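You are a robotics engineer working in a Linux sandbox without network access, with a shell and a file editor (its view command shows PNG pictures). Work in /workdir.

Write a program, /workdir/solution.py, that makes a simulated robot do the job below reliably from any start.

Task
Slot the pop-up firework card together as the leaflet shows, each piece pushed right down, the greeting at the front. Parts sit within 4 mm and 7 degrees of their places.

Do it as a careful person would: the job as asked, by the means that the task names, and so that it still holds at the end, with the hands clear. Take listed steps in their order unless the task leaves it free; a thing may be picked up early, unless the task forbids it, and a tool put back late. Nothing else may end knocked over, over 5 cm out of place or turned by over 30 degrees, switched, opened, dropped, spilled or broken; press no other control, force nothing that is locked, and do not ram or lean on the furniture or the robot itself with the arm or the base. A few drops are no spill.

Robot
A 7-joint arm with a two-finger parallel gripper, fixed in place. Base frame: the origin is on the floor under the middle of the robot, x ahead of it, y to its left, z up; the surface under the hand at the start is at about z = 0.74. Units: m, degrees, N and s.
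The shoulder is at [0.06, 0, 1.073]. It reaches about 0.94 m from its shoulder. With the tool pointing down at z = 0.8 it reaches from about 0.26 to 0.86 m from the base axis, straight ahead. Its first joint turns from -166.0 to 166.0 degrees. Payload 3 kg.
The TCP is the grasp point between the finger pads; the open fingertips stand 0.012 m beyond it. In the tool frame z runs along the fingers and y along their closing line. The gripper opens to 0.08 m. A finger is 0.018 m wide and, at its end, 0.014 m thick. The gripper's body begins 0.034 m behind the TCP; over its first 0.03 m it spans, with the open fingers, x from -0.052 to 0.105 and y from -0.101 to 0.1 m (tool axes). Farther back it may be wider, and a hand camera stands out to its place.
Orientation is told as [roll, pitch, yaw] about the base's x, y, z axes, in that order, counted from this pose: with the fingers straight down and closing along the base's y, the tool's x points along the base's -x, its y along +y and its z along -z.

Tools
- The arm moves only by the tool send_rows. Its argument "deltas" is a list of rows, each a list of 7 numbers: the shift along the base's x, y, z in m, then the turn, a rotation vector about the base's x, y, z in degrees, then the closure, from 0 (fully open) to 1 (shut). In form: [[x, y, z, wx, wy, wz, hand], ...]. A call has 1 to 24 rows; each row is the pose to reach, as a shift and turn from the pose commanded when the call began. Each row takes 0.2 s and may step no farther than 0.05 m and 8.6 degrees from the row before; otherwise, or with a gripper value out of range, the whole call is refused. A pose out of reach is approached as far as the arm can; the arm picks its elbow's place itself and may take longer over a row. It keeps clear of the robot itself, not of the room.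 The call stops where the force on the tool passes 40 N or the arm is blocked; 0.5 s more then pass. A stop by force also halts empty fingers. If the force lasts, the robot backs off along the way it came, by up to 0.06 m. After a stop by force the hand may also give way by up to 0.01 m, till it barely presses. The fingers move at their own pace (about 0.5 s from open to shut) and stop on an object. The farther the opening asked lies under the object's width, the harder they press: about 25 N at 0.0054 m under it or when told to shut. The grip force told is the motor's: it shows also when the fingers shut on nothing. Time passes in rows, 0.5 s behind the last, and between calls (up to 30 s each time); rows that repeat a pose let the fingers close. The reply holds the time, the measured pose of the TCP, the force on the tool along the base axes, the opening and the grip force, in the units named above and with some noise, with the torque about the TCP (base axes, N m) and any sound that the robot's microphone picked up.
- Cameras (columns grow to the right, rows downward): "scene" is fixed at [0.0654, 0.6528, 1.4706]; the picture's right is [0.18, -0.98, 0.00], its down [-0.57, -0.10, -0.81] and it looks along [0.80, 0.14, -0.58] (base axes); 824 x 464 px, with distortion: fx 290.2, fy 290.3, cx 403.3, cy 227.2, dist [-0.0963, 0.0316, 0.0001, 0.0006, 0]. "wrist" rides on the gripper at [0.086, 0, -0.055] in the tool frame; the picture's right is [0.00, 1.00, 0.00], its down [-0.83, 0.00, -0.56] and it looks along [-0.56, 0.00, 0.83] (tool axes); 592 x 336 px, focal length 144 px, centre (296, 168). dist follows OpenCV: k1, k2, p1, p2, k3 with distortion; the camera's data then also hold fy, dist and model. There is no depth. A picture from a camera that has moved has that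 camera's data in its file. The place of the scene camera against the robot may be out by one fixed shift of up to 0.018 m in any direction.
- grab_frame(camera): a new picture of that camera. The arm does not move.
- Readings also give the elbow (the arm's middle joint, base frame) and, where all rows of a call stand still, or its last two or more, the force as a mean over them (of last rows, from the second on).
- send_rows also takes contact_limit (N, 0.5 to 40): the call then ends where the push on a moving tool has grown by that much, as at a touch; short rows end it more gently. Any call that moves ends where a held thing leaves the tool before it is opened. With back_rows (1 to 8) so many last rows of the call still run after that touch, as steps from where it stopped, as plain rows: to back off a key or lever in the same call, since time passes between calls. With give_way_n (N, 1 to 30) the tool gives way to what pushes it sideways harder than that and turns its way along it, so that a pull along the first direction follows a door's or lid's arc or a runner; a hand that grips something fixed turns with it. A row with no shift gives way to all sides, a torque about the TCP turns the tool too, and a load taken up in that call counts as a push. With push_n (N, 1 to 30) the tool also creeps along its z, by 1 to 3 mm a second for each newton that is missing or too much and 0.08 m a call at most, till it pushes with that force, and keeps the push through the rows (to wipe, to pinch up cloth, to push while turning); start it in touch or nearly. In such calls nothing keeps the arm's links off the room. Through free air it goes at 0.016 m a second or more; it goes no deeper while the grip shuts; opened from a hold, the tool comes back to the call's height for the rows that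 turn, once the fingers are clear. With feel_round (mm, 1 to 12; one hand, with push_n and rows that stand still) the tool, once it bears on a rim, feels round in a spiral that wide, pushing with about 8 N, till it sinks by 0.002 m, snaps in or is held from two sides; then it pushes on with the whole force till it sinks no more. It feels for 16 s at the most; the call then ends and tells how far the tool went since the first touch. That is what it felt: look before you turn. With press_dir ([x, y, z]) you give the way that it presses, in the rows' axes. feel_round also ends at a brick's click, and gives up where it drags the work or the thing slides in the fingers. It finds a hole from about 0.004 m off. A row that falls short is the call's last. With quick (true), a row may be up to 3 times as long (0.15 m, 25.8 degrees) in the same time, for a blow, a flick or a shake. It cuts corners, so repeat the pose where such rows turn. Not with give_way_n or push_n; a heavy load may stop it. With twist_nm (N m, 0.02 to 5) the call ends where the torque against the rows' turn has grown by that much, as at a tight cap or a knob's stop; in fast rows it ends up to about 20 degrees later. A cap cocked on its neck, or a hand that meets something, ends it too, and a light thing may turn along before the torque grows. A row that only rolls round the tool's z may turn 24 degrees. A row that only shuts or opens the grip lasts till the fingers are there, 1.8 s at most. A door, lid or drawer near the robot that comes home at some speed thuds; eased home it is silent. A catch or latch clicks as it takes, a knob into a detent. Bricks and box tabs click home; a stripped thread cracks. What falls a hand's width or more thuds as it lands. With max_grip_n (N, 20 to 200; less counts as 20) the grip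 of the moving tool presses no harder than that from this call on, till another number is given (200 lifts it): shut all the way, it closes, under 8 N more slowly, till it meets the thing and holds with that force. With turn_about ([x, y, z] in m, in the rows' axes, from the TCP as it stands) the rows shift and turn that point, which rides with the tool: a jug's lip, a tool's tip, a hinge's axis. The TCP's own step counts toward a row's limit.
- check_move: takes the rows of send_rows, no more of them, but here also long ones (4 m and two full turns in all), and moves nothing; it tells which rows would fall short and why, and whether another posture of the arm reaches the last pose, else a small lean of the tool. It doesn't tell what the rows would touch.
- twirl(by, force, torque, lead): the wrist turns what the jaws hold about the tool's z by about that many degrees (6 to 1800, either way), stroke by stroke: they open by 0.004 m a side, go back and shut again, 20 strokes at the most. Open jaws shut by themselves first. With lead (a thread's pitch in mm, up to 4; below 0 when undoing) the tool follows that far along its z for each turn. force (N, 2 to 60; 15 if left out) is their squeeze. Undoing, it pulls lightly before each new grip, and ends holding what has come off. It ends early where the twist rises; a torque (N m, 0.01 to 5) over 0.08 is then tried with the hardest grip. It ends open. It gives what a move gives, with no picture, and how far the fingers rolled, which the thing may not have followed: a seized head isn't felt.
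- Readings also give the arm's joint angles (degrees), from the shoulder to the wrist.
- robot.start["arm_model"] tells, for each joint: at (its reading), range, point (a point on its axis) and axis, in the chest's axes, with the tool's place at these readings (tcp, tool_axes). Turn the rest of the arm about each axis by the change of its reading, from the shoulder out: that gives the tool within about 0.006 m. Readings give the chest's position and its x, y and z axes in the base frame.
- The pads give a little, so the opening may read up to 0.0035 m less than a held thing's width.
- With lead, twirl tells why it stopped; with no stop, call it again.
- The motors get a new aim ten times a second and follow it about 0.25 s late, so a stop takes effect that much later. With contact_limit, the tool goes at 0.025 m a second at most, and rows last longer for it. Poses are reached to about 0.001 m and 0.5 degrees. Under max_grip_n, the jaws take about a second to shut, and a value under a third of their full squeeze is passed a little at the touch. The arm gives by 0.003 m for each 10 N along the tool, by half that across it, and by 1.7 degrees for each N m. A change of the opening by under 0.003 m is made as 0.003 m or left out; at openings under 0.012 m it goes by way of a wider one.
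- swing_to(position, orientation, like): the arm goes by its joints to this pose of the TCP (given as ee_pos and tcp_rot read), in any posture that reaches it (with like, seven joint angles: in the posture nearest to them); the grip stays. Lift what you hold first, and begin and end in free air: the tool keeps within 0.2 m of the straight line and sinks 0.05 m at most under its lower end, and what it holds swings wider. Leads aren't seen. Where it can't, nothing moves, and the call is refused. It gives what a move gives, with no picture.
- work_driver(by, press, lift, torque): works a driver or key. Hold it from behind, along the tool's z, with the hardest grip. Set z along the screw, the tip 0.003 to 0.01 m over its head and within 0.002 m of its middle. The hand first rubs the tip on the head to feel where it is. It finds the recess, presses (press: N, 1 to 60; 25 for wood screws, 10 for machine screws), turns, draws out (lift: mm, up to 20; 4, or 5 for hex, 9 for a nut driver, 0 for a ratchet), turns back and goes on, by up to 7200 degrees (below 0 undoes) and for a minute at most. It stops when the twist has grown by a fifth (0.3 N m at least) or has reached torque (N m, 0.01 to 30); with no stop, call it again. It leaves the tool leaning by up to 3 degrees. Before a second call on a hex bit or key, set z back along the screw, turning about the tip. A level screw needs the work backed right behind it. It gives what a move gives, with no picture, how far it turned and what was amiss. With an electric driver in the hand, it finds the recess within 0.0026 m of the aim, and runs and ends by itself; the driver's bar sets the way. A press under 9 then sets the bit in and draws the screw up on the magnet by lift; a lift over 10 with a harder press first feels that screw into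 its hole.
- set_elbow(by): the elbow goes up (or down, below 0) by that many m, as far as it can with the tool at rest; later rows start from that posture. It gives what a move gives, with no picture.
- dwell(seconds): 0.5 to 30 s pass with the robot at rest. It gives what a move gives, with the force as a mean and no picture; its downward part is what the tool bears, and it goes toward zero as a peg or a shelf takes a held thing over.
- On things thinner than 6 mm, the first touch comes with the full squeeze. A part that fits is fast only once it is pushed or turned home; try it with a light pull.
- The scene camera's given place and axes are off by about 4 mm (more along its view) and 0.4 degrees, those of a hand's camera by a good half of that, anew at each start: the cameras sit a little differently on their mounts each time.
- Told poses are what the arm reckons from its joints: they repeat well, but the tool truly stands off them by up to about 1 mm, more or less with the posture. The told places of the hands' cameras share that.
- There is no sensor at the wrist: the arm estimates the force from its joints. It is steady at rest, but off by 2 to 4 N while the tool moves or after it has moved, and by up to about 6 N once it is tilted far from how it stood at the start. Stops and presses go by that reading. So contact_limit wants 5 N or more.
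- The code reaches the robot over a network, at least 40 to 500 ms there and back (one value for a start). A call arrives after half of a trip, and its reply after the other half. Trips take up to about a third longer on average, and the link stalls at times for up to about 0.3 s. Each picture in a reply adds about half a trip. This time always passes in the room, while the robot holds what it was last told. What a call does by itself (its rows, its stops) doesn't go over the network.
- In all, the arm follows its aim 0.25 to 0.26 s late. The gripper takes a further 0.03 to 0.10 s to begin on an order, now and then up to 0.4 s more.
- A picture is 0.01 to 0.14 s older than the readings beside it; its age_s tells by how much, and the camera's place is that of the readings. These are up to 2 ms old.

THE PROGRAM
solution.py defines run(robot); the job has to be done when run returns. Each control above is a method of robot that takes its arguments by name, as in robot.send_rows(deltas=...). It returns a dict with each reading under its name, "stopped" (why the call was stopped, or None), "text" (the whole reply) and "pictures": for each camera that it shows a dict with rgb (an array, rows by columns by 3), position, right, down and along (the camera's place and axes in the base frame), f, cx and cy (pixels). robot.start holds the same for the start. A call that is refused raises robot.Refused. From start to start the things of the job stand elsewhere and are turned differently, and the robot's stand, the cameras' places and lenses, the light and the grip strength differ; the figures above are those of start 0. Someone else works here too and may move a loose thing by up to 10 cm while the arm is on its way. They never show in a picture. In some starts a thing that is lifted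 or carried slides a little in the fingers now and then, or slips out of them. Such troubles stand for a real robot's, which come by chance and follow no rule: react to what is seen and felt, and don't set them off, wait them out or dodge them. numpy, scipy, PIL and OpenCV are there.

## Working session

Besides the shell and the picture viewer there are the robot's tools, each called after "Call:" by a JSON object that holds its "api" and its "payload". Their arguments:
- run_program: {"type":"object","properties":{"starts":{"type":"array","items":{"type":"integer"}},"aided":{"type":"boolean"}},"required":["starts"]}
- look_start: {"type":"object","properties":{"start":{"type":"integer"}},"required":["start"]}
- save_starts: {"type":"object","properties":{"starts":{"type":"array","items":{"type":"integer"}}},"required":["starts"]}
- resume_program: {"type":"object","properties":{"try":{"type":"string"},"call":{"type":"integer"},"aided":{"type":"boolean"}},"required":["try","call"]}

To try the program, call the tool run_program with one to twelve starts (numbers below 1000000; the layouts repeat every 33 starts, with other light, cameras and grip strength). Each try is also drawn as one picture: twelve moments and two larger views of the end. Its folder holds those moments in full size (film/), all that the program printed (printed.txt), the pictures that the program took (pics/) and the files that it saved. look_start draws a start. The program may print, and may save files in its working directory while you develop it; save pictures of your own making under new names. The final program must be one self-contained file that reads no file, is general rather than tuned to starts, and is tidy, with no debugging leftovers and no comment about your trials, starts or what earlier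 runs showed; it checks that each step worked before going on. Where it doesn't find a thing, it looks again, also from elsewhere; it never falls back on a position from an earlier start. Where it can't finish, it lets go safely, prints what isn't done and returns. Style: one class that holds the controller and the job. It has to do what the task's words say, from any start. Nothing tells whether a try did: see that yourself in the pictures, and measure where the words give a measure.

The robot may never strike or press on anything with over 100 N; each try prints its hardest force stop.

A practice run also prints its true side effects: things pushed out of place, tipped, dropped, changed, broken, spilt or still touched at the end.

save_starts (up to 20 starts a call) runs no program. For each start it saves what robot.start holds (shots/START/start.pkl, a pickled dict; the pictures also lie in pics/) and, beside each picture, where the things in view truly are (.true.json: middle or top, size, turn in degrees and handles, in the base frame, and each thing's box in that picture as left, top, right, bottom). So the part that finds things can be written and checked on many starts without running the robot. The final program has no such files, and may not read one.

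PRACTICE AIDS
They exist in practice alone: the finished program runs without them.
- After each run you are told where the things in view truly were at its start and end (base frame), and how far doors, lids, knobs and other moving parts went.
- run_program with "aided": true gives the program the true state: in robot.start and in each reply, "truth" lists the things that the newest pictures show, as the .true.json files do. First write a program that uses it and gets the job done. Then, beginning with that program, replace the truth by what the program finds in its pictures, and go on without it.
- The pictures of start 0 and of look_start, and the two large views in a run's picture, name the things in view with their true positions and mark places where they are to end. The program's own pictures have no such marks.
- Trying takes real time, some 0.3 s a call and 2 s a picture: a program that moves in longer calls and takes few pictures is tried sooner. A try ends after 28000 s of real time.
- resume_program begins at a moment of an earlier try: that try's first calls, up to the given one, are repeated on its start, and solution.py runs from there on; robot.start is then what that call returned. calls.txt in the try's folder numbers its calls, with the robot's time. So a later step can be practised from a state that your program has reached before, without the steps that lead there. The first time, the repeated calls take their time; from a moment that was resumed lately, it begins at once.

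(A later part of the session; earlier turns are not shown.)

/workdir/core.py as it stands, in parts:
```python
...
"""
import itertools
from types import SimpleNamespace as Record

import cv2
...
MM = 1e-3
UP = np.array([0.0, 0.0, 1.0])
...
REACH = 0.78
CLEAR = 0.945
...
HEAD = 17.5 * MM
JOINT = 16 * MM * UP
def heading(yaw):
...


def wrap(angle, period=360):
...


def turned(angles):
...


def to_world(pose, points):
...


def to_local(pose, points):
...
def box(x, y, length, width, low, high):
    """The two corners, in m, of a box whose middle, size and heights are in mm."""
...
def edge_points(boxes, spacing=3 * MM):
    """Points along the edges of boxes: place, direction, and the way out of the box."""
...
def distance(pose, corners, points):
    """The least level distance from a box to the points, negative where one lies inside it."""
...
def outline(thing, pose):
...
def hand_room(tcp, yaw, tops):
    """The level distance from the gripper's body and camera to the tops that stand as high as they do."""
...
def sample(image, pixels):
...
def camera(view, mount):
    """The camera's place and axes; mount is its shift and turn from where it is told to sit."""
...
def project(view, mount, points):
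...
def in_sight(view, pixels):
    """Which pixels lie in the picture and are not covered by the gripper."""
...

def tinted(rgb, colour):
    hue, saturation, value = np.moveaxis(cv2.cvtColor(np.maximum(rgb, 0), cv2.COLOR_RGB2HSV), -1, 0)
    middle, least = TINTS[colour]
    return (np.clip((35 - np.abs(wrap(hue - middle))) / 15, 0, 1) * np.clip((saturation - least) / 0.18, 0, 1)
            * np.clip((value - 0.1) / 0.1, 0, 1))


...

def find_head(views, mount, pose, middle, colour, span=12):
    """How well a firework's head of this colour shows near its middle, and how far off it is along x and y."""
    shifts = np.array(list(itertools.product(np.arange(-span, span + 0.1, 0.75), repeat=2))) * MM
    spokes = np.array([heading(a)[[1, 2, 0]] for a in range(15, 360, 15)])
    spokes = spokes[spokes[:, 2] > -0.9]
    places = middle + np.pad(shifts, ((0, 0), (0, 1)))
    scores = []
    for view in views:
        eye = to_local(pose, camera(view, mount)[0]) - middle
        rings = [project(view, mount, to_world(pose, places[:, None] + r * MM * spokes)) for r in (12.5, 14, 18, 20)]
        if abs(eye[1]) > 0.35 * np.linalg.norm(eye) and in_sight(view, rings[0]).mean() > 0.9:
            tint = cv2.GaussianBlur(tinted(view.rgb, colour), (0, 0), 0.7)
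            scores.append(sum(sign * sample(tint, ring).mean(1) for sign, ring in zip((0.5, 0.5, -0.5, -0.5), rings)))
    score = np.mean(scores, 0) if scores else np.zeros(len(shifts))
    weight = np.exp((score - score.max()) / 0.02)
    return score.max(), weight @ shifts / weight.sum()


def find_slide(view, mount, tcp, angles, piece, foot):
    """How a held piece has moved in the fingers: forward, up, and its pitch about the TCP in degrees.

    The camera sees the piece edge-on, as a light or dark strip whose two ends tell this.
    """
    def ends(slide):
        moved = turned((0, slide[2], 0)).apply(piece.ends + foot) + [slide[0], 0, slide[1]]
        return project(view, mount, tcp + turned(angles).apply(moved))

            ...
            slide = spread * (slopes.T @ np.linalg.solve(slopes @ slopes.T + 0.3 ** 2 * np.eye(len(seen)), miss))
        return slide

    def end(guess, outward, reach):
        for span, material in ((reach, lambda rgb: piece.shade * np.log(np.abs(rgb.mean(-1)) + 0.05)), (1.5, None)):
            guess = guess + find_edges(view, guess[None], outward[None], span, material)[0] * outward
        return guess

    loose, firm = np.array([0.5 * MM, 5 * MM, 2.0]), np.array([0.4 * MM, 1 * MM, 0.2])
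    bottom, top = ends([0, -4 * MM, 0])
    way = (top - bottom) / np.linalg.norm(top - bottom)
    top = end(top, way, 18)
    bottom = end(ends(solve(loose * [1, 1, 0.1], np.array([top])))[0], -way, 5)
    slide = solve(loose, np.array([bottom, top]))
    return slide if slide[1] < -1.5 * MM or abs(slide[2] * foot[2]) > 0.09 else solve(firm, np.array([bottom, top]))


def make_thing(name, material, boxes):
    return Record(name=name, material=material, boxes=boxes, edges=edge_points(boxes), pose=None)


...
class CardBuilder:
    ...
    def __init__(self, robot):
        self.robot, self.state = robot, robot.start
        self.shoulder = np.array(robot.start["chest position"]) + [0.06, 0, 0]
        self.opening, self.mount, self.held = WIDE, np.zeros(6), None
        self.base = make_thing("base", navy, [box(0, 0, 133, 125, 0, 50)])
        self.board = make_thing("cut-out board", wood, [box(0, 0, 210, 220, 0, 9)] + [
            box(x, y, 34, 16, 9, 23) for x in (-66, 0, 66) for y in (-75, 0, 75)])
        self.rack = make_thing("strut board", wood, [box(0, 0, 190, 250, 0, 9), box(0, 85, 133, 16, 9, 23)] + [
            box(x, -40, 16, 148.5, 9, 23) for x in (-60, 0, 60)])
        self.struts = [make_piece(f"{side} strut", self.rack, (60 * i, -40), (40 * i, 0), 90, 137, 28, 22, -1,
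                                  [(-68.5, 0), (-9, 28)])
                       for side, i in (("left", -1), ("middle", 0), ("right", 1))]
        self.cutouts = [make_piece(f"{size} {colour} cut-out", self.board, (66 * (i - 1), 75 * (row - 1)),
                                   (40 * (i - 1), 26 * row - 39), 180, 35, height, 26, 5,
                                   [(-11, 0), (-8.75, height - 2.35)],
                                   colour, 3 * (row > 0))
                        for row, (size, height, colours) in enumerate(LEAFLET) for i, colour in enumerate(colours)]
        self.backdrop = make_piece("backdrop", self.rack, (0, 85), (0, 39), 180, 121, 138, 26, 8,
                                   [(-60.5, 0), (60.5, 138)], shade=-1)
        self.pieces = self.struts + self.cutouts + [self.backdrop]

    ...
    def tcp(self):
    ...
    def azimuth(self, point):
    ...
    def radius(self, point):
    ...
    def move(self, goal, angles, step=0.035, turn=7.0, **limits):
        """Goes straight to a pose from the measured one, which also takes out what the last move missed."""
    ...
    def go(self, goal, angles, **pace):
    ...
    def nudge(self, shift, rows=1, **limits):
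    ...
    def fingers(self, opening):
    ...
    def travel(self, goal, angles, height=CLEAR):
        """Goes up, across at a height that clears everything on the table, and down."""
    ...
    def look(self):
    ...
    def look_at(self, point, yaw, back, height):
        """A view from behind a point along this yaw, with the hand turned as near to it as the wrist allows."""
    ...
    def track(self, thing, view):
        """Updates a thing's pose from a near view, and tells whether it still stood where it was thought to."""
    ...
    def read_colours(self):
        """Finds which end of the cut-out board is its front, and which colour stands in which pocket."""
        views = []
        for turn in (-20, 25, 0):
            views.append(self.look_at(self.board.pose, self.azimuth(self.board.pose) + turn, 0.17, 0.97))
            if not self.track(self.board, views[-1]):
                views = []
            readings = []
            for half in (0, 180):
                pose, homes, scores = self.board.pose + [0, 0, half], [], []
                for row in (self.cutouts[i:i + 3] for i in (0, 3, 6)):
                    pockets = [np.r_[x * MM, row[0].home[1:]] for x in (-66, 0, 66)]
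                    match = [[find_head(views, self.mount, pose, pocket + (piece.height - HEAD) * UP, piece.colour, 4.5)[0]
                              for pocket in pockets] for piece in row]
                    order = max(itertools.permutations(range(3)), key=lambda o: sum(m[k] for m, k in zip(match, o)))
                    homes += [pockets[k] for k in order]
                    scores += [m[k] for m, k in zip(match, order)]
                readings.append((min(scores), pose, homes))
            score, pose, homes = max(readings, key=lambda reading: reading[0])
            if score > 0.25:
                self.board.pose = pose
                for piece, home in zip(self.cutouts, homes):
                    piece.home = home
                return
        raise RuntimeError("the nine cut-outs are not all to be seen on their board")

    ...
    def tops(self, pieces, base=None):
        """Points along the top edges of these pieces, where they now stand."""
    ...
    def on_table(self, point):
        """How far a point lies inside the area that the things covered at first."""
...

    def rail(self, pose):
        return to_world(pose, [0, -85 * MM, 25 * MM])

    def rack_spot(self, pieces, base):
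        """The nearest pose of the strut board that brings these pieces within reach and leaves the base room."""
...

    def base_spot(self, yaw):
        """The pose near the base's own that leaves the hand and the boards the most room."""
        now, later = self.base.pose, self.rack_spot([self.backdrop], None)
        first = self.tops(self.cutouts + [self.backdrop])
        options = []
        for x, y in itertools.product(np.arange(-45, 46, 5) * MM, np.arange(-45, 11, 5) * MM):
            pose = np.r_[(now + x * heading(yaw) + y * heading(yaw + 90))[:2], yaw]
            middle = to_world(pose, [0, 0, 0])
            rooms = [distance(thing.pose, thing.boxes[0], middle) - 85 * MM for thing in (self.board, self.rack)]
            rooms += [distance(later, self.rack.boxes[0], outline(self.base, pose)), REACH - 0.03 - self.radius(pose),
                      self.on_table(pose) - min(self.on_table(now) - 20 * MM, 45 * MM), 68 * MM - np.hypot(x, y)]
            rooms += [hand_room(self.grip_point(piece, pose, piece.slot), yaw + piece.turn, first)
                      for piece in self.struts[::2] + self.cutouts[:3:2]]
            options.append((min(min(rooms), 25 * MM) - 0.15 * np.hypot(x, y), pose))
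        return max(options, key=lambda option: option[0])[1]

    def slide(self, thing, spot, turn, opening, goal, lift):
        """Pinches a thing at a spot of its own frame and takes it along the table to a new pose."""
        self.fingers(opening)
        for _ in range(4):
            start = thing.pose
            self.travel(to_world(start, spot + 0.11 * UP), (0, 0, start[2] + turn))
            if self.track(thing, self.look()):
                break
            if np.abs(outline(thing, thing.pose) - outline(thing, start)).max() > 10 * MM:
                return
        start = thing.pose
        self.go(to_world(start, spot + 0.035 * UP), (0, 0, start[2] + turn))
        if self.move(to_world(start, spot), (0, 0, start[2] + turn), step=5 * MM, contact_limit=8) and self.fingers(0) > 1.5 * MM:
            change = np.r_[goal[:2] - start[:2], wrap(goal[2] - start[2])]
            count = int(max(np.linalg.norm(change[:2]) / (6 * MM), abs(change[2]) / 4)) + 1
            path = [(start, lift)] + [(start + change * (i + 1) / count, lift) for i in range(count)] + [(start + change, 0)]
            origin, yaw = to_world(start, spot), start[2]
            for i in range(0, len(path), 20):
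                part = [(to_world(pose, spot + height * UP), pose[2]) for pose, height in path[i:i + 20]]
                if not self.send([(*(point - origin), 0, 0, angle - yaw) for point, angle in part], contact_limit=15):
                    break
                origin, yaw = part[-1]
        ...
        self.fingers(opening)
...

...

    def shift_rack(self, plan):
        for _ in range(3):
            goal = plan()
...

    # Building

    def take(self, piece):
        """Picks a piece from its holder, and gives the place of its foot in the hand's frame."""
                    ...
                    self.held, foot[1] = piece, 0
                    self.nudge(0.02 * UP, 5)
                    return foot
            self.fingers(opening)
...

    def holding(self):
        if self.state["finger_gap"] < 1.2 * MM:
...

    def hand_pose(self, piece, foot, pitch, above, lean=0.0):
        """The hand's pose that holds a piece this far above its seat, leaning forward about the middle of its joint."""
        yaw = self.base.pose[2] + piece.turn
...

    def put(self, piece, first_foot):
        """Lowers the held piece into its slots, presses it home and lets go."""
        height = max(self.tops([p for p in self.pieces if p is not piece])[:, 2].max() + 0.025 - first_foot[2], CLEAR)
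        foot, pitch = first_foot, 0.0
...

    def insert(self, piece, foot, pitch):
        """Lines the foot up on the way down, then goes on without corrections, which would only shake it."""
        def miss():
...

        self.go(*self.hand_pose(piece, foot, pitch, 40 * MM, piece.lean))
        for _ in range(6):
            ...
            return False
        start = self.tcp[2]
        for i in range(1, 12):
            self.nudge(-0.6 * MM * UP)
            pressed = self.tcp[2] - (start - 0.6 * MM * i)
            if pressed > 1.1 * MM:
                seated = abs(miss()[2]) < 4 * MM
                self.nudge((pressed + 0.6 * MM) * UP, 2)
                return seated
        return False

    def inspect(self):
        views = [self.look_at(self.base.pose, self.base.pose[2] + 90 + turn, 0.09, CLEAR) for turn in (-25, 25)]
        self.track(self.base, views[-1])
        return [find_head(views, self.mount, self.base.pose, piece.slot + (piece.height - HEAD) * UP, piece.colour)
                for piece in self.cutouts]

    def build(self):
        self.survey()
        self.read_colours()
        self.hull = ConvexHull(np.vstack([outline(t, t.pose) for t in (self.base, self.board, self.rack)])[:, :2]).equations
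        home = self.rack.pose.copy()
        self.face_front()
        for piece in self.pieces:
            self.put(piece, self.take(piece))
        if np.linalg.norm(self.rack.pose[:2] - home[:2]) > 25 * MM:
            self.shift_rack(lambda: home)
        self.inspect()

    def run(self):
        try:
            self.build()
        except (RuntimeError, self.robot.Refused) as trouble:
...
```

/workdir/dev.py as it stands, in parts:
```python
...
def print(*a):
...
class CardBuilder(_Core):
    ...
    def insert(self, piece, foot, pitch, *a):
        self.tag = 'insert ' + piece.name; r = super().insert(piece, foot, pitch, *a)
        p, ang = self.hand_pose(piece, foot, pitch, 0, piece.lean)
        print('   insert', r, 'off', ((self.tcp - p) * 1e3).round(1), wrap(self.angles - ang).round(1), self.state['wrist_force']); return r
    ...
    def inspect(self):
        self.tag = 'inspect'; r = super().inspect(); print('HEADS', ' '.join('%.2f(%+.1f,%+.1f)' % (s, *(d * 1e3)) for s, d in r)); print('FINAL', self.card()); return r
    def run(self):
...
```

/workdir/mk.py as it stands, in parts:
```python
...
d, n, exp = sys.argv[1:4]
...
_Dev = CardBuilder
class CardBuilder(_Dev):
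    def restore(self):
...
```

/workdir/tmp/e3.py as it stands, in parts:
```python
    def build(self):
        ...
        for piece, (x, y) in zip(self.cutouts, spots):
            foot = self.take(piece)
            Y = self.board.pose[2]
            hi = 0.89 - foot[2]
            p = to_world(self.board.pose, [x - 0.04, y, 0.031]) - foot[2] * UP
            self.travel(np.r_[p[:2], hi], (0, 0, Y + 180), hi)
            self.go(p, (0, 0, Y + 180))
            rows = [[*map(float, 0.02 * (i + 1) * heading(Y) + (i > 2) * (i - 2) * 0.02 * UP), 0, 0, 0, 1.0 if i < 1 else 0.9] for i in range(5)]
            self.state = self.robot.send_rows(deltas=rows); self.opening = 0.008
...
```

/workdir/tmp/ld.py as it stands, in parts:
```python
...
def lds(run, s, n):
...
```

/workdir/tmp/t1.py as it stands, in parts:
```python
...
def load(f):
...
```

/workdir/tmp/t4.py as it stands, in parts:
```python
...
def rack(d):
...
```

```bash
cd /workdir && cp core.py tmp/core_v16.py && python3 - <<'E'
s=open('core.py').read()
def rep(a,b,n=1):
    global s
    assert s.count(a)>=1, a
    if n==1: assert s.count(a)==1, (s.count(a), a)
    s=s.replace(a,b)
def between(a,b,new):
    global s
    i=s.index(a); j=s.index(b,i); s=s[:i]+new+s[j:]

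between('def find_head(','def find_slide(','''def overlap(view, mount, mask, points, outward):
    """How well sets of contour points part a mask's inside from its outside, from -1 to 1."""
    inner, outer = (project(view, mount, points + side * outward) for side in (-1, 1))
    return np.mean((sample(mask, inner) - sample(mask, outer)) * in_sight(view, inner), -1)


def find_top(views, mount, pose, place, piece, span=12):
    """How well the top of an upright piece shows near where it should, and how far off it is along x and y."""
    shifts = np.array([(x, y, 0) for x, y in itertools.product(np.arange(-span, span + 0.1, 0.75), repeat=2)]) * MM
    points, outward = np.moveaxis(piece.contour[piece.contour[:, 0, 2] > piece.height - 1.8 * HEAD], 1, 0)
    points = to_world(pose, place + shifts[:, None] + points)
    outward = outward @ [heading(pose[2]), heading(pose[2] + 90), UP]
    scores = []
    for view in views:
        eye = to_local(pose, camera(view, mount)[0]) - place - piece.height * UP
        shown = in_sight(view, project(view, mount, points)).mean()
        if abs(eye[1]) > 0.35 * np.linalg.norm(eye) and shown > 0.6:
            mask = cv2.GaussianBlur(piece.material(view.rgb), (0, 0), 0.7)
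            scores.append(np.mean([overlap(view, mount, mask, points, r * MM * outward) for r in (2, 3.8)], 0) / shown)
    score = np.mean(scores, 0) if scores else np.zeros(len(shifts))
    weight = np.exp((score - score.max()) / 0.02)
    return score.max(), weight @ shifts / weight.sum()


''')
between('def make_thing(','class CardBuilder','''def make_thing(name, material, boxes, handle=None):
    """A thing on the table. handle is where along y it may be pinched, and how wide it is there, in mm."""
    return Record(name=name, material=material, boxes=boxes, edges=edge_points(boxes), handle=handle, pose=None)


def make_piece(name, material, holder, home, slot, size, depth, turn=180):
    """A flat piece; lengths in mm. depth is that of the grip under its top, turn the hand's yaw on holder and base.

    Its contour holds points and outward normals, and ends the corners between which the camera sees it in the
    fingers, both from the middle of its foot.
    """
    width, height = size
    if width > 35:
        corners = [(-width / 2, 0), (-width / 2, height), (width / 2, height), (width / 2, 0)]
        ends = [corners[0], corners[2] if height > 35 else (-9, height)]
    else:
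        half = [(11, 0), (11, 24), (3.5, 24)] + [16.2 * heading(a)[:2] + [0, height - 17.5] for a in range(-78, 90, 24)]
        corners = [(-x, z) for x, z in half] + half[::-1]
        ends = [corners[0], (-8.75, height - 2.35)]
    corners = np.insert(corners, 1, 0, axis=1) * MM
    contour = []
    for a, b in zip(corners, np.roll(corners, -1, 0)):
        count = round(np.linalg.norm(b - a) / (6 * MM))
        contour += [(a + (i + 0.5) / count * (b - a), np.cross(b - a, [0, 1, 0]) / np.linalg.norm(b - a)) for i in range(count)]
    return Record(name=name, material=material, holder=holder, home=np.r_[home, 9] * MM, slot=np.array(slot) * MM, turn=turn,
                  width=width * MM, height=height * MM, depth=depth * MM, ends=np.insert(ends, 1, 0, axis=1) * MM,
                  contour=np.array(contour), placed=False)


''')
between('''        self.board = make_thing(''','''        self.pieces = self''','''        self.board = make_thing("cut-out board", wood, [box(0, 0, 210, 220, 0, 9)] + [
            box(x, y, 34, 16, 9, 23) for x in (-66, 0, 66) for y in (-75, 0, 75)], (-75, 34))
        self.rack = make_thing("strut board", wood, [box(0, 0, 190, 250, 0, 9), box(0, 85, 133, 16, 9, 23)] + [
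            box(x, -40, 16, 148.5, 9, 23) for x in (-60, 0, 60)], (-85, 16))
        self.struts = [make_piece(f"{side} strut", None, self.rack, (60 * i, -40), (40 * i, 0, 22), (137, 28), -1, 90)
                       for side, i in (("left", -1), ("middle", 0), ("right", 1))]
        self.cutouts = [make_piece(f"{size} {colour} cut-out", partial(tinted, colour=colour), self.board,
                                   (66 * (i - 1), 75 * (row - 1)), (40 * (i - 1), 26 * row - 39, 26), (35, height), 5)
                        for row, (size, height, colours) in enumerate(LEAFLET) for i, colour in enumerate(colours)]
        self.backdrop = make_piece("backdrop", dark, self.rack, (0, 85), (0, 39, 26), (121, 138), 8)
''')
rep('import itertools\n','import itertools\nfrom functools import partial\n')
rep('def tinted(','''def dark(rgb):
    return np.clip((0.75 - rgb[..., :2].min(-1)) / 0.3, 0, 1)


def tinted(''')
rep('piece.shade * np.log','shade * np.log')
rep('''    loose, firm = np.array''','''    shade = -1 if piece.material is dark else 1
    loose, firm = np.array''')
rep('''find_head(views, self.mount, pose, pocket + (piece.height - HEAD) * UP, piece.colour, 4.5)[0]
                              for pocket in pockets] for piece in row]''','''find_top(views, self.mount, pose, pocket, piece, 4.5)[0] for pocket in pockets] for piece in row]''')
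between('    def rail(self','    def base_spot(','''    def handle(self, holder):
        return np.array([0, holder.handle[0], 25]) * MM

    def holder_spot(self, pieces, base):
        """The nearest pose of their board that brings these pieces within reach and leaves the base room."""
        holder = pieces[0].holder
        now = holder.pose
        beyond = max(self.radius(to_world(now, piece.home)) for piece in pieces) - REACH
        if beyond <= 0:
            return now
        card = np.vstack([self.tops([p for p in self.cutouts if p.placed]), outline(self.base, self.base.pose) + 50 * MM * UP])
        options = []
        for way, turn, extra in itertools.product(range(-60, 61, 10), (0, -10, 10), (4 * MM, 10 * MM, 20 * MM)):
            shift = -(beyond / np.cos(np.radians(way)) + extra) * heading(self.azimuth(to_world(now, pieces[-1].home)) + way)
            pose = now + [*shift[:2], turn]
            if max(self.radius(to_world(pose, piece.home)) for piece in pieces) < REACH:
                room = self.on_table(pose) - 15 * MM
                if base is not None:
                    room = min([room, hand_room(to_world(pose, self.handle(holder)), pose[2] + 90, card)] + [
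                        distance(now + t * (pose - now), holder.boxes[0], outline(self.base, base)) for t in (0.5, 1)])
                options.append((min(room, 20 * MM) - 0.2 * np.linalg.norm(shift) - abs(turn) * 0.3 * MM, room, pose))
        _, room, pose = max(options, key=lambda option: option[0], default=(0, -1, now))
        if room < 2 * MM and base is not None:
            raise RuntimeError(f"there is no room to bring the {pieces[0].name} within reach")
        return pose

''')
rep('self.rack_spot([self.backdrop], None)','self.holder_spot([self.backdrop], None)')
between('    def shift_rack(','    # Building','''    def shift(self, holder, plan):
        """Draws a board along the table until it stands where the plan wants it."""
        for _ in range(3):
            goal = plan()
            if np.abs(outline(holder, goal) - outline(holder, holder.pose)).max() < 4 * MM:
                return
            self.slide(holder, self.handle(holder), 90, (holder.handle[1] + 18) * MM, goal, 0)

''')
rep('''        self.fingers(opening)
        for _ in range(6):
            if holder is self.rack:
                waiting = [p for p in self.struts if not p.placed] or [piece]
                self.shift_rack(lambda: self.rack_spot(waiting, self.base.pose))
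                self.fingers(opening)
''','''        row = [p for p in self.pieces if p.height == piece.height and not p.placed]
        for _ in range(6):
            self.shift(holder, lambda: self.holder_spot(row, self.base.pose))
            self.fingers(opening)
''')
rep('''                    self.nudge(0.02 * UP, 5)
                    return foot''','''                    self.nudge(0.032 * UP, 6)
                    return foot''')
rep('''    def holding(self):''','''    def bring(self, piece):
        """Carries the held piece low over its board, in front of its row, to the edge next to the base."""
        holder = piece.holder
        here = to_local(holder.pose, self.tcp) - [0, 20 * MM * (piece is not self.backdrop), 0]
        edge = np.sign(to_local(holder.pose, np.r_[self.base.pose[:2], 0])[0]) * (holder.boxes[0][1, 0] - 18 * MM)
        if piece is not self.backdrop:
            self.go(to_world(holder.pose, here), self.angles, step=0.01)
            self.go(to_world(holder.pose, [edge, *here[1:]]), self.angles, step=0.02)

    def holding(self):''')
rep('def hand_pose(self, piece, foot, pitch, above, lean=0.0):','def hand_pose(self, piece, foot, pitch, above):')
between('''        """The hand's pose that holds a piece this far''','    def put(','''        """The hand's pose that holds a piece upright, this far above its seat."""
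        angles = np.array([0, -pitch, self.base.pose[2] + piece.turn])
        return to_world(self.base.pose, piece.slot + above * UP) - turned(angles).apply(foot), angles

''')
rep('''self.tops([p for p in self.pieces if p is not piece])[:, 2].max() + 0.025 - first_foot[2], CLEAR)''',
    '''self.tops([p for p in self.pieces if p.placed])[:, 2].max(initial=0) + 0.025 - first_foot[2], CLEAR)''')
rep('40 * MM, piece.lean))','40 * MM))')
rep('''        start = self.tcp[2]
        for i in range(1, 12):
            self.nudge(-0.6 * MM * UP)
            pressed = self.tcp[2] - (start - 0.6 * MM * i)
            if pressed > 1.1 * MM:
                seated = abs(miss()[2]) < 4 * MM
                self.nudge((pressed + 0.6 * MM) * UP, 2)
                return seated
        return False
''','''        pressed = self.touch()
        seated = pressed > 0 and abs(miss()[2]) < 4 * MM
        self.nudge((pressed + 0.6 * MM) * UP, 2)
        return seated

    def touch(self):
        """Feels its way down until the hand lags behind its aim, and gives that lag, or 0 where nothing is met."""
        start = self.tcp[2]
        for i in range(1, 12):
            self.nudge(-0.6 * MM * UP)
            pressed = self.tcp[2] - (start - 0.6 * MM * i)
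            if pressed > 1.1 * MM:
                return pressed
        return 0.0
''')
between('    def inspect(self):','    def build(','''    def inspect(self):
        """For each piece that stands out of the card, how well its top shows and how far off it is."""
        self.fingers(0)
        views = [self.look_at(self.base.pose, self.base.pose[2] + 90 + turn, back, height)
                 for turn, back, height in ((-30, 0.1, 0.935), (0, 0.13, 0.93), (30, 0.1, 0.935), (0, 0.06, 0.97))]
        self.track(self.base, views[-1])
        return [(piece, *find_top(views, self.mount, self.base.pose, piece.slot, piece)) for piece in self.pieces[3:]]

    def straighten(self, piece, off):
        """Rests a fingertip on the top of a leaning piece and draws it upright."""
        lean = off * (piece.height - JOINT[2]) / (piece.height - HEAD - JOINT[2])
        angles = np.array([min(0.5 * (piece.height / MM - 112), 0), 0, self.base.pose[2] + 180])
        point = to_world(self.base.pose, piece.slot + piece.height * UP + lean) + turned(angles).apply([0, 7 * MM, 12 * MM])
        self.travel(point + 0.02 * UP, angles)
        self.go(point + 0.012 * UP, angles)
        if self.move(point + 2.5 * MM * UP, angles, step=3 * MM, contact_limit=6) and self.touch():
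            self.nudge(to_world(self.base.pose, -lean) - to_world(self.base.pose, [0, 0, 0]), 6)
            self.nudge(3 * MM * UP, 3)
        self.nudge(0.02 * UP, 3)

''')
rep('''        home = self.rack.pose.copy()
''','''        homes = [(holder, holder.pose.copy()) for holder in (self.board, self.rack)]
''')
rep('''            self.put(piece, self.take(piece))
        if np.linalg.norm(self.rack.pose[:2] - home[:2]) > 25 * MM:
            self.shift_rack(lambda: home)
''','''            foot = self.take(piece)
            self.bring(piece)
            self.put(piece, foot)
        for holder, home in homes:
            if np.linalg.norm(holder.pose[:2] - home[:2]) > 25 * MM:
                self.shift(holder, lambda: home)
''')
open('core.py','w').write(s)
d=open('dev.py').read()
d=d.replace(", 0, piece.lean)",", 0)").replace("for s, d in r))","for _, s, d in r))").replace("*(d * 1e3))","*(d[:2] * 1e3))")
open('dev.py','w').write(d)
E
cat > tmp/e4.py <<'E'
    def build(self):
        self.restore()
        for p in self.pieces: p.placed = True
        for k in range(3):
            found = self.inspect()
            if k == 2: break
            for piece, score, off in found[::-1]:
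                if np.linalg.norm(off) > 0.003:
                    self.tag = 'straighten ' + piece.name
                    self.straighten(piece, off); self.look(); print('!', piece.name[:12], self.card())
E
python3 mk.py 017_start10 12 tmp/e4.py; python3 -c "
import core, numpy as np
class R: start={'chest position':[0,0,1]}
b=core.CardBuilder(R); np.set_printoptions(suppress=True,precision=1); print((b.cutouts[0].contour*[[1e3],[1]]).reshape(-1,6)[[0,4,5,8,12,-1]], len(b.cutouts[0].contour), len(b.backdrop.contour))"
```

```text
state call 423
[[-11.    0.    3.   -1.    0.    0. ]
 [ -7.2   0.   24.    0.    0.    1. ]
 [ -3.4   0.   27.1  -1.    0.    0. ]
 [-15.1   0.   41.1  -1.    0.   -0.3]
 [ -3.3   0.   60.8   0.    0.    1. ]
 [ -8.2   0.    0.    0.    0.   -1. ]] 30 86
```

Call:
{"api": "resume_program", "payload": {"try": "017_start10", "call": 488, "aided": true}}

```text
start 10: the program ran to its end; ended at 981 s after 214 calls; force stops 0; side effects: none; picture: runs/022_start10/film.png
truly, at the start (base frame, m): pop-up card base middle [0.489, 0.42, 0.765], turned -127.0 degrees; slotted card strut middle [0.706, 0.272, 0.763], turned 43.0 degrees; slotted card strut middle [0.747, 0.229, 0.763], turned 43.0 degrees; slotted card strut middle [0.788, 0.185, 0.763], turned 43.0 degrees; short firework cut-out middle [0.334, 0.57, 0.781], turned -44.0 degrees; short firework cut-out middle [0.381, 0.524, 0.781], turned -44.0 degrees; short firework cut-out middle [0.286, 0.615, 0.781], turned -44.0 degrees; medium firework cut-out middle [0.433, 0.578, 0.794], turned -44.0 degrees; medium firework cut-out middle [0.338, 0.669, 0.794], turned -44.0 degrees; medium firework cut-out middle [0.386, 0.624, 0.794], turned -44.0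 degrees; tall firework cut-out middle [0.391, 0.725, 0.807], turned -44.0 degrees; tall firework cut-out middle [0.486, 0.633, 0.807], turned -44.0 degrees; tall firework cut-out middle [0.439, 0.679, 0.807], turned -44.0 degrees; night sky backdrop middle [0.837, 0.312, 0.818], turned -47.0 degrees
truly, at the end (base frame, m): pop-up card base middle [0.491, 0.422, 0.765], turned -44.0 degrees; slotted card strut middle [0.462, 0.45, 0.776], turned 46.0 degrees; slotted card strut middle [0.491, 0.422, 0.776], turned 46.0 degrees; slotted card strut middle [0.52, 0.394, 0.776], turned 46.0 degrees; short firework cut-out middle [0.434, 0.423, 0.798], turned -44.0 degrees; short firework cut-out middle [0.465, 0.392, 0.798], turned -44.0 degrees; short firework cut-out middle [0.493, 0.366, 0.798], turned -44.0 degrees; medium firework cut-out middle [0.45, 0.442, 0.811], turned -44.0 degrees; medium firework cut-out middle [0.482, 0.413, 0.811], turned -44.0 degrees; medium firework cut-out middle [0.511, 0.385, 0.811], turned -43.0 degrees; tall firework cut-out middle [0.468, 0.462, 0.824], turned -44.0 degrees; tall firework cut-out middle [0.497, 0.428, 0.824], turned -44.0 degrees; tall firework cut-out middle [0.527, 0.401, 0.824], turned -44.0 degrees; night sky backdrop middle [0.518, 0.45, 0.835], turned -44.0 degrees; cut-out board middle [0.384, 0.623, 0.751], turned -44.0 degrees; strut board middle [0.775, 0.256, 0.751], turned -47.0 degrees
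HEADS 0.51(-1.3,+2.5) 0.55(+0.2,+1.8) 0.58(-0.0,+0.9) 0.90(+0.2,-5.5) 0.71(-0.4,-4.8) 0.68(+6.7,+0.7) 0.85(-0.6,-6.4) 0.94(-9.2,-4.1) 0.95(+7.5,-1.7) 0.00(-0.0,+0.0)
FINAL -41,0/0 0,0/0 40,1/0 | -1,+0/0 -0,+0/0 -1,+1/0 -1,-2/5 -1,-3/5 +3,+0/5 -1,-4/5 -5,-3/6 +4,-1/6 bd -1,+0/0
! tall yellow  -41,0/0 0,0/0 40,1/0 | -1,+0/0 -0,+0/0 -1,+1/0 -1,-2/5 -1,-3/5 -4,+0/5 -1,-4/5 -5,-3/6 +5,+3/6 bd -1,+0/0
! tall pink cu -41,0/0 0,0/0 40,1/0 | -1,+0/0 -0,+0/0 -1,+1/0 -0,+2/5 -2,-2/5 -4,+0/5 -1,-4/5 -2,+4/6 +5,+3/6 bd -0,+1/0
! tall teal cu -41,0/0 0,0/0 40,1/0 | -1,+0/0 -0,+0/0 -1,+1/0 -0,+2/5 -2,-2/5 -4,+0/5 -5,+1/5 -2,+4/6 +5,+3/6 bd -0,+1/0
! medium pink  -41,0/0 0,0/0 40,1/0 | -1,+0/0 -0,+0/0 -1,+1/0 -0,+2/5 -2,-2/5 -4,+0/5 -5,+1/5 -2,+4/6 +5,+3/6 bd -0,+1/0
! medium teal  -41,0/0 0,0/0 40,1/0 | -1,+0/0 -0,+0/0 -1,+1/0 -0,+2/5 -0,+1/0 -4,+0/5 -5,+1/5 +1,-4/5 +5,+3/6 bd -0,+1/0
! medium yello -41,1/0 0,1/0 40,1/0 | -1,+2/0 -0,+0/0 -1,+1/0 -1,+5/5 -1,+1/0 -4,+0/5 -5,+2/5 +1,-3/5 +5,+3/6 bd -0,+1/0
HEADS 0.53(-1.3,+2.7) 0.50(+1.1,+1.2) 0.54(+0.7,+1.5) 0.67(-0.4,+5.3) 0.65(-0.8,+1.1) 0.58(-6.2,+0.6) 0.81(-7.3,+1.6) 0.93(+1.7,-8.4) 0.95(+7.4,+5.9) 0.00(-0.0,+0.0)
FINAL -40,0/0 0,0/0 40,0/0 | -1,+0/0 +0,-0/0 +0,+0/0 -1,+3/5 -0,+0/0 -4,-0/5 -5,+1/5 +1,-4/5 +5,+2/6 bd +0,+0/0
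! tall yellow  -40,0/0 0,0/0 40,0/0 | -1,+0/0 +0,-0/0 +0,+0/0 -1,+3/5 -0,+0/0 -4,-0/5 -5,+1/5 +1,-4/5 -0,-4/5 bd +0,+0/0
! tall pink cu -40,0/0 0,0/0 40,0/0 | -1,+0/0 +2,-0/5 +0,+0/0 +0,+3/5 -0,+0/0 -4,-0/5 -5,+1/5 +0,-4/5 -0,-4/5 bd +0,+0/0
! tall teal cu -40,0/0 0,0/0 40,0/0 | -1,+0/0 +2,-0/5 +0,+0/0 -1,+3/6 -0,+0/0 -4,-0/5 -5,+1/5 +0,-4/5 -0,-4/5 bd +0,+0/0
! medium pink  -40,0/0 0,0/0 40,0/0 | -1,+0/0 +2,-0/5 +0,+0/0 -1,+3/6 -0,+0/0 -0,+0/0 -5,+1/5 +0,-4/5 +0,-3/5 bd +0,+0/0
! medium yello -40,0/0 0,0/0 40,0/0 | -2,+0/5 +2,-0/5 +0,+0/0 -4,-1/5 -0,+0/0 -0,+0/0 -4,+0/5 +0,-4/5 +0,-3/5 bd +0,+0/0
HEADS 0.58(-4.1,+2.5) 0.61(+4.0,+2.2) 0.62(+0.1,+1.3) 0.88(-5.4,+0.1) 0.63(-0.6,+1.6) 0.66(+0.2,+1.7) 0.77(-7.3,+0.8) 0.92(-0.0,-8.0) 0.95(-0.1,-7.2) 0.00(-0.0,+0.0)
FINAL -40,0/0 0,0/0 40,0/0 | -2,+1/5 +2,-0/5 +0,+0/0 -3,-1/5 -0,+1/0 +0,+1/0 -4,+0/5 +0,-4/5 +1,-3/5 bd +0,+0/0
```

```bash
cd /workdir && python3 - <<'E'
import sys; sys.path.insert(0,'tmp')
from ld import *
tr=pickle.load(open('runs/022_start10/trace.pk','rb'))
p,v=lds(22,10,4); base=p['poses'][0]
k=0
for t in tr:
    if t[0].startswith('straighten tall yellow') or t[0].startswith('straighten medium pink'):
        k+=1
        if k<36: print(t[0][11:22],(np.array(t[1][:3])*1e3).round(1),(to_local(base,t[2])*1e3).round(1),np.round(wrap(np.array(t[3])-[0,0,base[2]+180]),1),t[4],t[5])
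E
```

```text
tall yellow [ 80.5  12.6 -25.8] [ 49.4   3.8 204. ] [0.3 0.  0.2] [0.4, 0.3, -0.6] 0.0
tall yellow [ -0.1   0.4 -30.5] [ 48.5   4.  173.2] [-0.3 -0.4 -0.1] [-1.2, -0.8, 0.6] 0.0
tall yellow [ 0.4 -0.4 -7.7] [ 49.6   3.7 166.1] [-0.2  0.1  0. ] [0.3, -1.0, 0.3] 0.0
tall yellow [ -0.2   0.6 -10.1] [ 48.7   4.3 155.6] [0.3 0.  0. ] [0.5, -0.8, 1.0] 0.0
tall yellow [-0.  -0.  -0.6] [ 48.7   4.3 155.8] [0.3 0.  0. ] [0.6, -0.6, 1.0] 0.0
tall yellow [-0.  -0.  -0.6] [ 48.8   4.3 154.9] [0.3 0.  0. ] [1.1, 0.0, 1.7] 0.0
tall yellow [-0.  -0.  -0.6] [ 49.1   4.3 153.9] [0.3 0.  0. ] [0.4, -1.2, -0.3] 0.0
tall yellow [-0.  -0.  -0.6] [ 49.    4.2 153.9] [0.3 0.  0. ] [0.4, -1.4, -0.4] 0.0
tall yellow [-0.  -0.  -0.6] [ 48.8   4.4 153.2] [0.3 0.  0. ] [0.3, -2.4, 1.3] 0.0
tall yellow [-0.  -0.  -0.6] [ 48.9   4.5 153. ] [0.2 0.  0. ] [0.6, -2.4, 2.6] 0.0
tall yellow [-0.  -0.  -0.6] [ 48.8   4.4 152.9] [0.2 0.  0. ] [0.5, -2.4, 2.7] 0.0
tall yellow [-5.2  7.7  0. ] [ 39.8   6.4 152.9] [ 0.2  0.  -0.1] [0.7, -1.9, 5.8] 0.0
tall yellow [0. 0. 3.] [ 39.8   6.5 154.2] [0.3 0.  0. ] [-0.4, -1.8, 1.4] 0.0
tall yellow [ 0.  0. 20.] [ 39.2   6.1 174.7] [ 0.3 -0.1  0. ] [0.9, -1.0, 0.9] 0.0
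medium pink [ 0.   0.  30.8] [-39.9   6.1 204.9] [ 0.1 -0.2  0. ] [0.4, 0.7, 2.2] 0.0
medium pink [ 45.6 -80.9   0.1] [ 48.3 -21.7 205.6] [-11.7  -0.1   0.3] [-1.5, 0.5, 0.9] 0.0
medium pink [  0.6  -0.1 -59.7] [ 49.3 -20.7 145.8] [-11.1   0.4  -0.3] [0.1, 0.1, 0.1] 0.0
medium pink [-0.8 -0.1 -7.9] [ 47.6 -21.7 137.7] [-11.2  -0.1  -0.3] [0.4, -1.7, 0.6] 0.0
medium pink [ 1.1 -0.5 -9.3] [ 49.3 -21.1 127.9] [-11.1  -0.1   0.2] [-1.3, -2.7, 3.1] 0.0
medium pink [-0.  -0.  -0.6] [ 49.3 -21.  128.2] [-11.2  -0.1   0.2] [-1.2, -2.8, 2.9] 0.0
medium pink [-0.  -0.  -0.6] [ 49.2 -20.9 127.2] [-11.1  -0.1   0.2] [1.1, -1.0, 0.9] 0.0
medium pink [-0.  -0.  -0.6] [ 49.2 -20.8 127.4] [-11.2  -0.1   0.2] [1.1, -1.0, 0.9] 0.0
medium pink [-7.   5.4  0. ] [ 40.9 -21.7 126.8] [-11.1  -0.1   0.2] [1.2, -0.2, 1.2] 0.0
medium pink [0. 0. 3.] [ 40.9 -21.6 129.8] [-11.1  -0.1   0.2] [0.0, -0.2, 0.4] 0.0
medium pink [ 0.  0. 20.] [ 41.  -21.5 149.6] [-11.2  -0.1   0.2] [1.4, -2.8, 1.1] 0.0
tall yellow [ 85.8  19.7 -25.4] [ 49.1  13.8 205.1] [ 0.3  0.  -0.2] [0.2, -0.4, 0.8] 0.0
tall yellow [ -0.4   0.2 -31.6] [ 48.6  13.2 172.6] [-0.1  0.  -0.2] [-0.9, -1.5, 1.1] 0.0
tall yellow [ 0.4  0.3 -7.1] [ 48.6  13.4 166.1] [-0.1  0.  -0.3] [0.9, -0.4, 1.2] 0.0
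tall yellow [  0.3   0.1 -10.1] [ 48.9  13.5 156. ] [ 0.4 -0.1 -0.7] [-1.8, -0.7, 2.3] 0.0
tall yellow [-0.  -0.  -0.6] [ 48.8  13.7 155. ] [ 0.3  0.  -0.7] [0.8, -0.1, 2.7] 0.0
tall yellow [-0.  -0.  -0.6] [ 48.8  13.7 155.1] [ 0.3  0.  -0.7] [0.6, -0.1, 2.7] 0.0
tall yellow [-0.  -0.  -0.6] [ 48.8  13.5 154.2] [ 0.3  0.  -0.7] [1.0, -0.3, 3.6] 0.0
tall yellow [-0.  -0.  -0.6] [ 48.8  13.5 154.3] [ 0.3  0.  -0.7] [1.0, -0.2, 3.6] 0.0
tall yellow [-0.  -0.  -0.6] [ 48.9  13.6 153.3] [ 0.3  0.  -0.7] [-0.8, -0.2, 2.7] 0.0
tall yellow [-0.  -0.  -0.6] [ 49.   13.7 153.1] [ 0.3  0.  -0.7] [0.6, 0.2, 4.1] 0.0
```

```bash
cd /workdir && for s in 0 1 2; do echo == $s; grep -E "CARD|insert" runs/015_start$s/log.txt | tail -n +7 | awk '/insert/{printf "%s ", substr($0,11,30)} /CARD/{i=index($0,"|"); print substr($0,i)}'; done
```

```text
== 0
True off [0.3 0.7 0. ] [ 0.1 - | -2,+1/5 
True off [ 0.2 -0.5  0.1] [ 0. | -2,+1/5 -1,-0/0 
True off [ 0.5 -0.3  0.1] [-0. | -2,+1/5 -0,-0/0 +0,+0/0 
True off [ 0.1 -0.3 -0.9] [ 0. | -0,+0/0 -0,-0/0 -0,+1/0 -0,-0/0 
False off [ 0.6 -0.5 11.9] [ 0 False off [ 1.1 -0.  12.4] [0. True off [-0.4  1.   0.4] [0.4 | +0,-0/0 -0,-0/0 -0,+0/0 +0,-1/0 -1,-0/0 
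True off [-0.2  0.5  0.2] [ 0. | +0,-0/0 -0,-0/0 +0,+0/0 +0,-1/0 -1,+0/0 +0,-0/0 
True off [ 0.2 -0.2 -0. ] [-0. | +0,-0/0 -0,-0/0 -0,+1/0 +0,-1/0 -1,+0/0 +0,-0/0 +0,-1/1 
True off [-0.2  0.2  0.8] [-0. | +0,-0/0 -0,-0/0 +0,+0/0 +0,-1/0 -1,+0/0 +0,-0/0 +0,+0/0 -0,+0/0 
True off [ 0.3 -0.4 -0.1] [ 0. | +0,+0/0 -0,-0/0 +0,+0/0 +0,-1/0 -1,+0/0 +0,-0/0 +0,+0/0 -0,+0/0 +0,-1/0 
False off [-0.2 -0.  21. ] [ 0 False off [ 0.4 -0.7 20.3] [-0 False off [ 0.1 -1.1 16.3] [-0 False off [-0.4 -0.5 22. ] [ 0 False off [1.4 0.  9.3] [ 0.3  False off [-0.2  0.4 21.7] [-0 == 1
True off [ 0.5 -0.6  1.5] [0.2 | +1,-0/1 
True off [0.3 0.5 0.5] [0.3 0. | +1,-0/0 -0,-0/0 
True off [0.1 0.2 1.3] [0.1 0. | +1,-0/0 -0,-0/0 +2,-0/0 
True off [0.4 0.  0.6] [ 0.3 - | +1,-0/0 -0,+0/0 +2,+0/0 +2,-0/1 
True off [ 0.3 -0.7  0.5] [ 0. | +1,-0/0 -0,-0/0 +2,-0/0 +1,-1/0 +1,-1/0 
False off [ 0.6  0.  12.4] [ 0 True off [-0.1 -0.2  1.4] [ 0. | +1,-0/0 +0,-0/0 +1,-1/0 +2,-1/0 +1,-1/0 +1,-1/2 
False off [ 0.   1.  11.9] [ 0 True off [0.8 0.5 0.9] [ 0.2 - | +1,-0/0 +0,+0/0 +1,-1/0 +4,-1/5 +5,-1/5 +1,-0/0 +1,-1/0 
False off [ 0.3  0.8 12.2] [0. True off [ 0.6 -0.1  0.6] [-0. | +1,-0/0 +1,-0/0 +1,-1/0 +4,-1/5 +2,-1/0 +1,-1/0 +1,-1/0 +6,+0/5 
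True off [-0.1  0.2 -0.6] [ 0. | +1,-0/0 +1,+0/0 +1,-0/0 +4,-1/5 +1,-0/0 +1,-1/0 +1,-1/0 +6,+0/5 +6,-1/5 
False off [-0.4  0.4 -4.4] [0. False off [ 0.6  1.  -4.3] [ 0 True off [ 0.4 -0.1  4.1] [-0. | +1,-0/0 +3,+1/5 +3,+0/5 +3,-0/4 +1,+0/0 +2,-0/0 +6,-0/5 +6,+0/5 +6,-0/5 bd +1,-0/0
== 2
True off [-0.4 -0.4  0.3] [ 0. | +0,-1/0 
True off [-0.5 -0.1  0.1] [0.1 | +1,-1/0 +0,-1/0 
True off [-0.4  0.   0.4] [ 0. | +1,-1/0 +0,-1/0 -0,-1/0 
True off [0.5 0.1 0.1] [0.4 0. | -0,-1/0 +0,-1/0 -0,-1/0 -3,-0/5 
True off [0.3 0.4 0.7] [ 0.4 - | +0,-1/0 +0,-1/0 +0,-1/0 -3,-0/5 +1,-2/3 
True off [-0.5  0.5 -0.1] [-0. | -0,-1/0 +0,-1/0 -0,-1/0 -3,-0/5 +1,-4/5 -0,-0/0 
True off [-0.3  0.3  0.6] [ 0. | -2,-2/0 -1,-1/0 -2,-0/0 +2,-1/5 -1,-2/5 -2,+0/0 -6,-2/5 
False off [ 0.7  0.7 12.7] [ 0 True off [0.6 0.1 1.1] [ 0.1 - | -0,-2/0 +1,-1/0 -0,-1/0 +4,-1/5 +3,-3/6 +0,-1/0 -4,-2/5 +1,-3/3 
True off [ 0.3  0.2 -0.4] [0.1 | -0,-2/0 +1,-1/0 -0,-0/0 +4,-1/5 +3,-3/6 +0,-0/0 -4,-2/5 +1,-4/5 +1,-3/2 
True off [-0.5  0.4  1.1] [0.  | +1,-2/0 +1,-1/0 +0,-1/0 +4,-1/5 +3,-3/6 +0,-0/0 +6,-1/5 +1,-4/5 +0,-4/5 bd +2,-1/0
```

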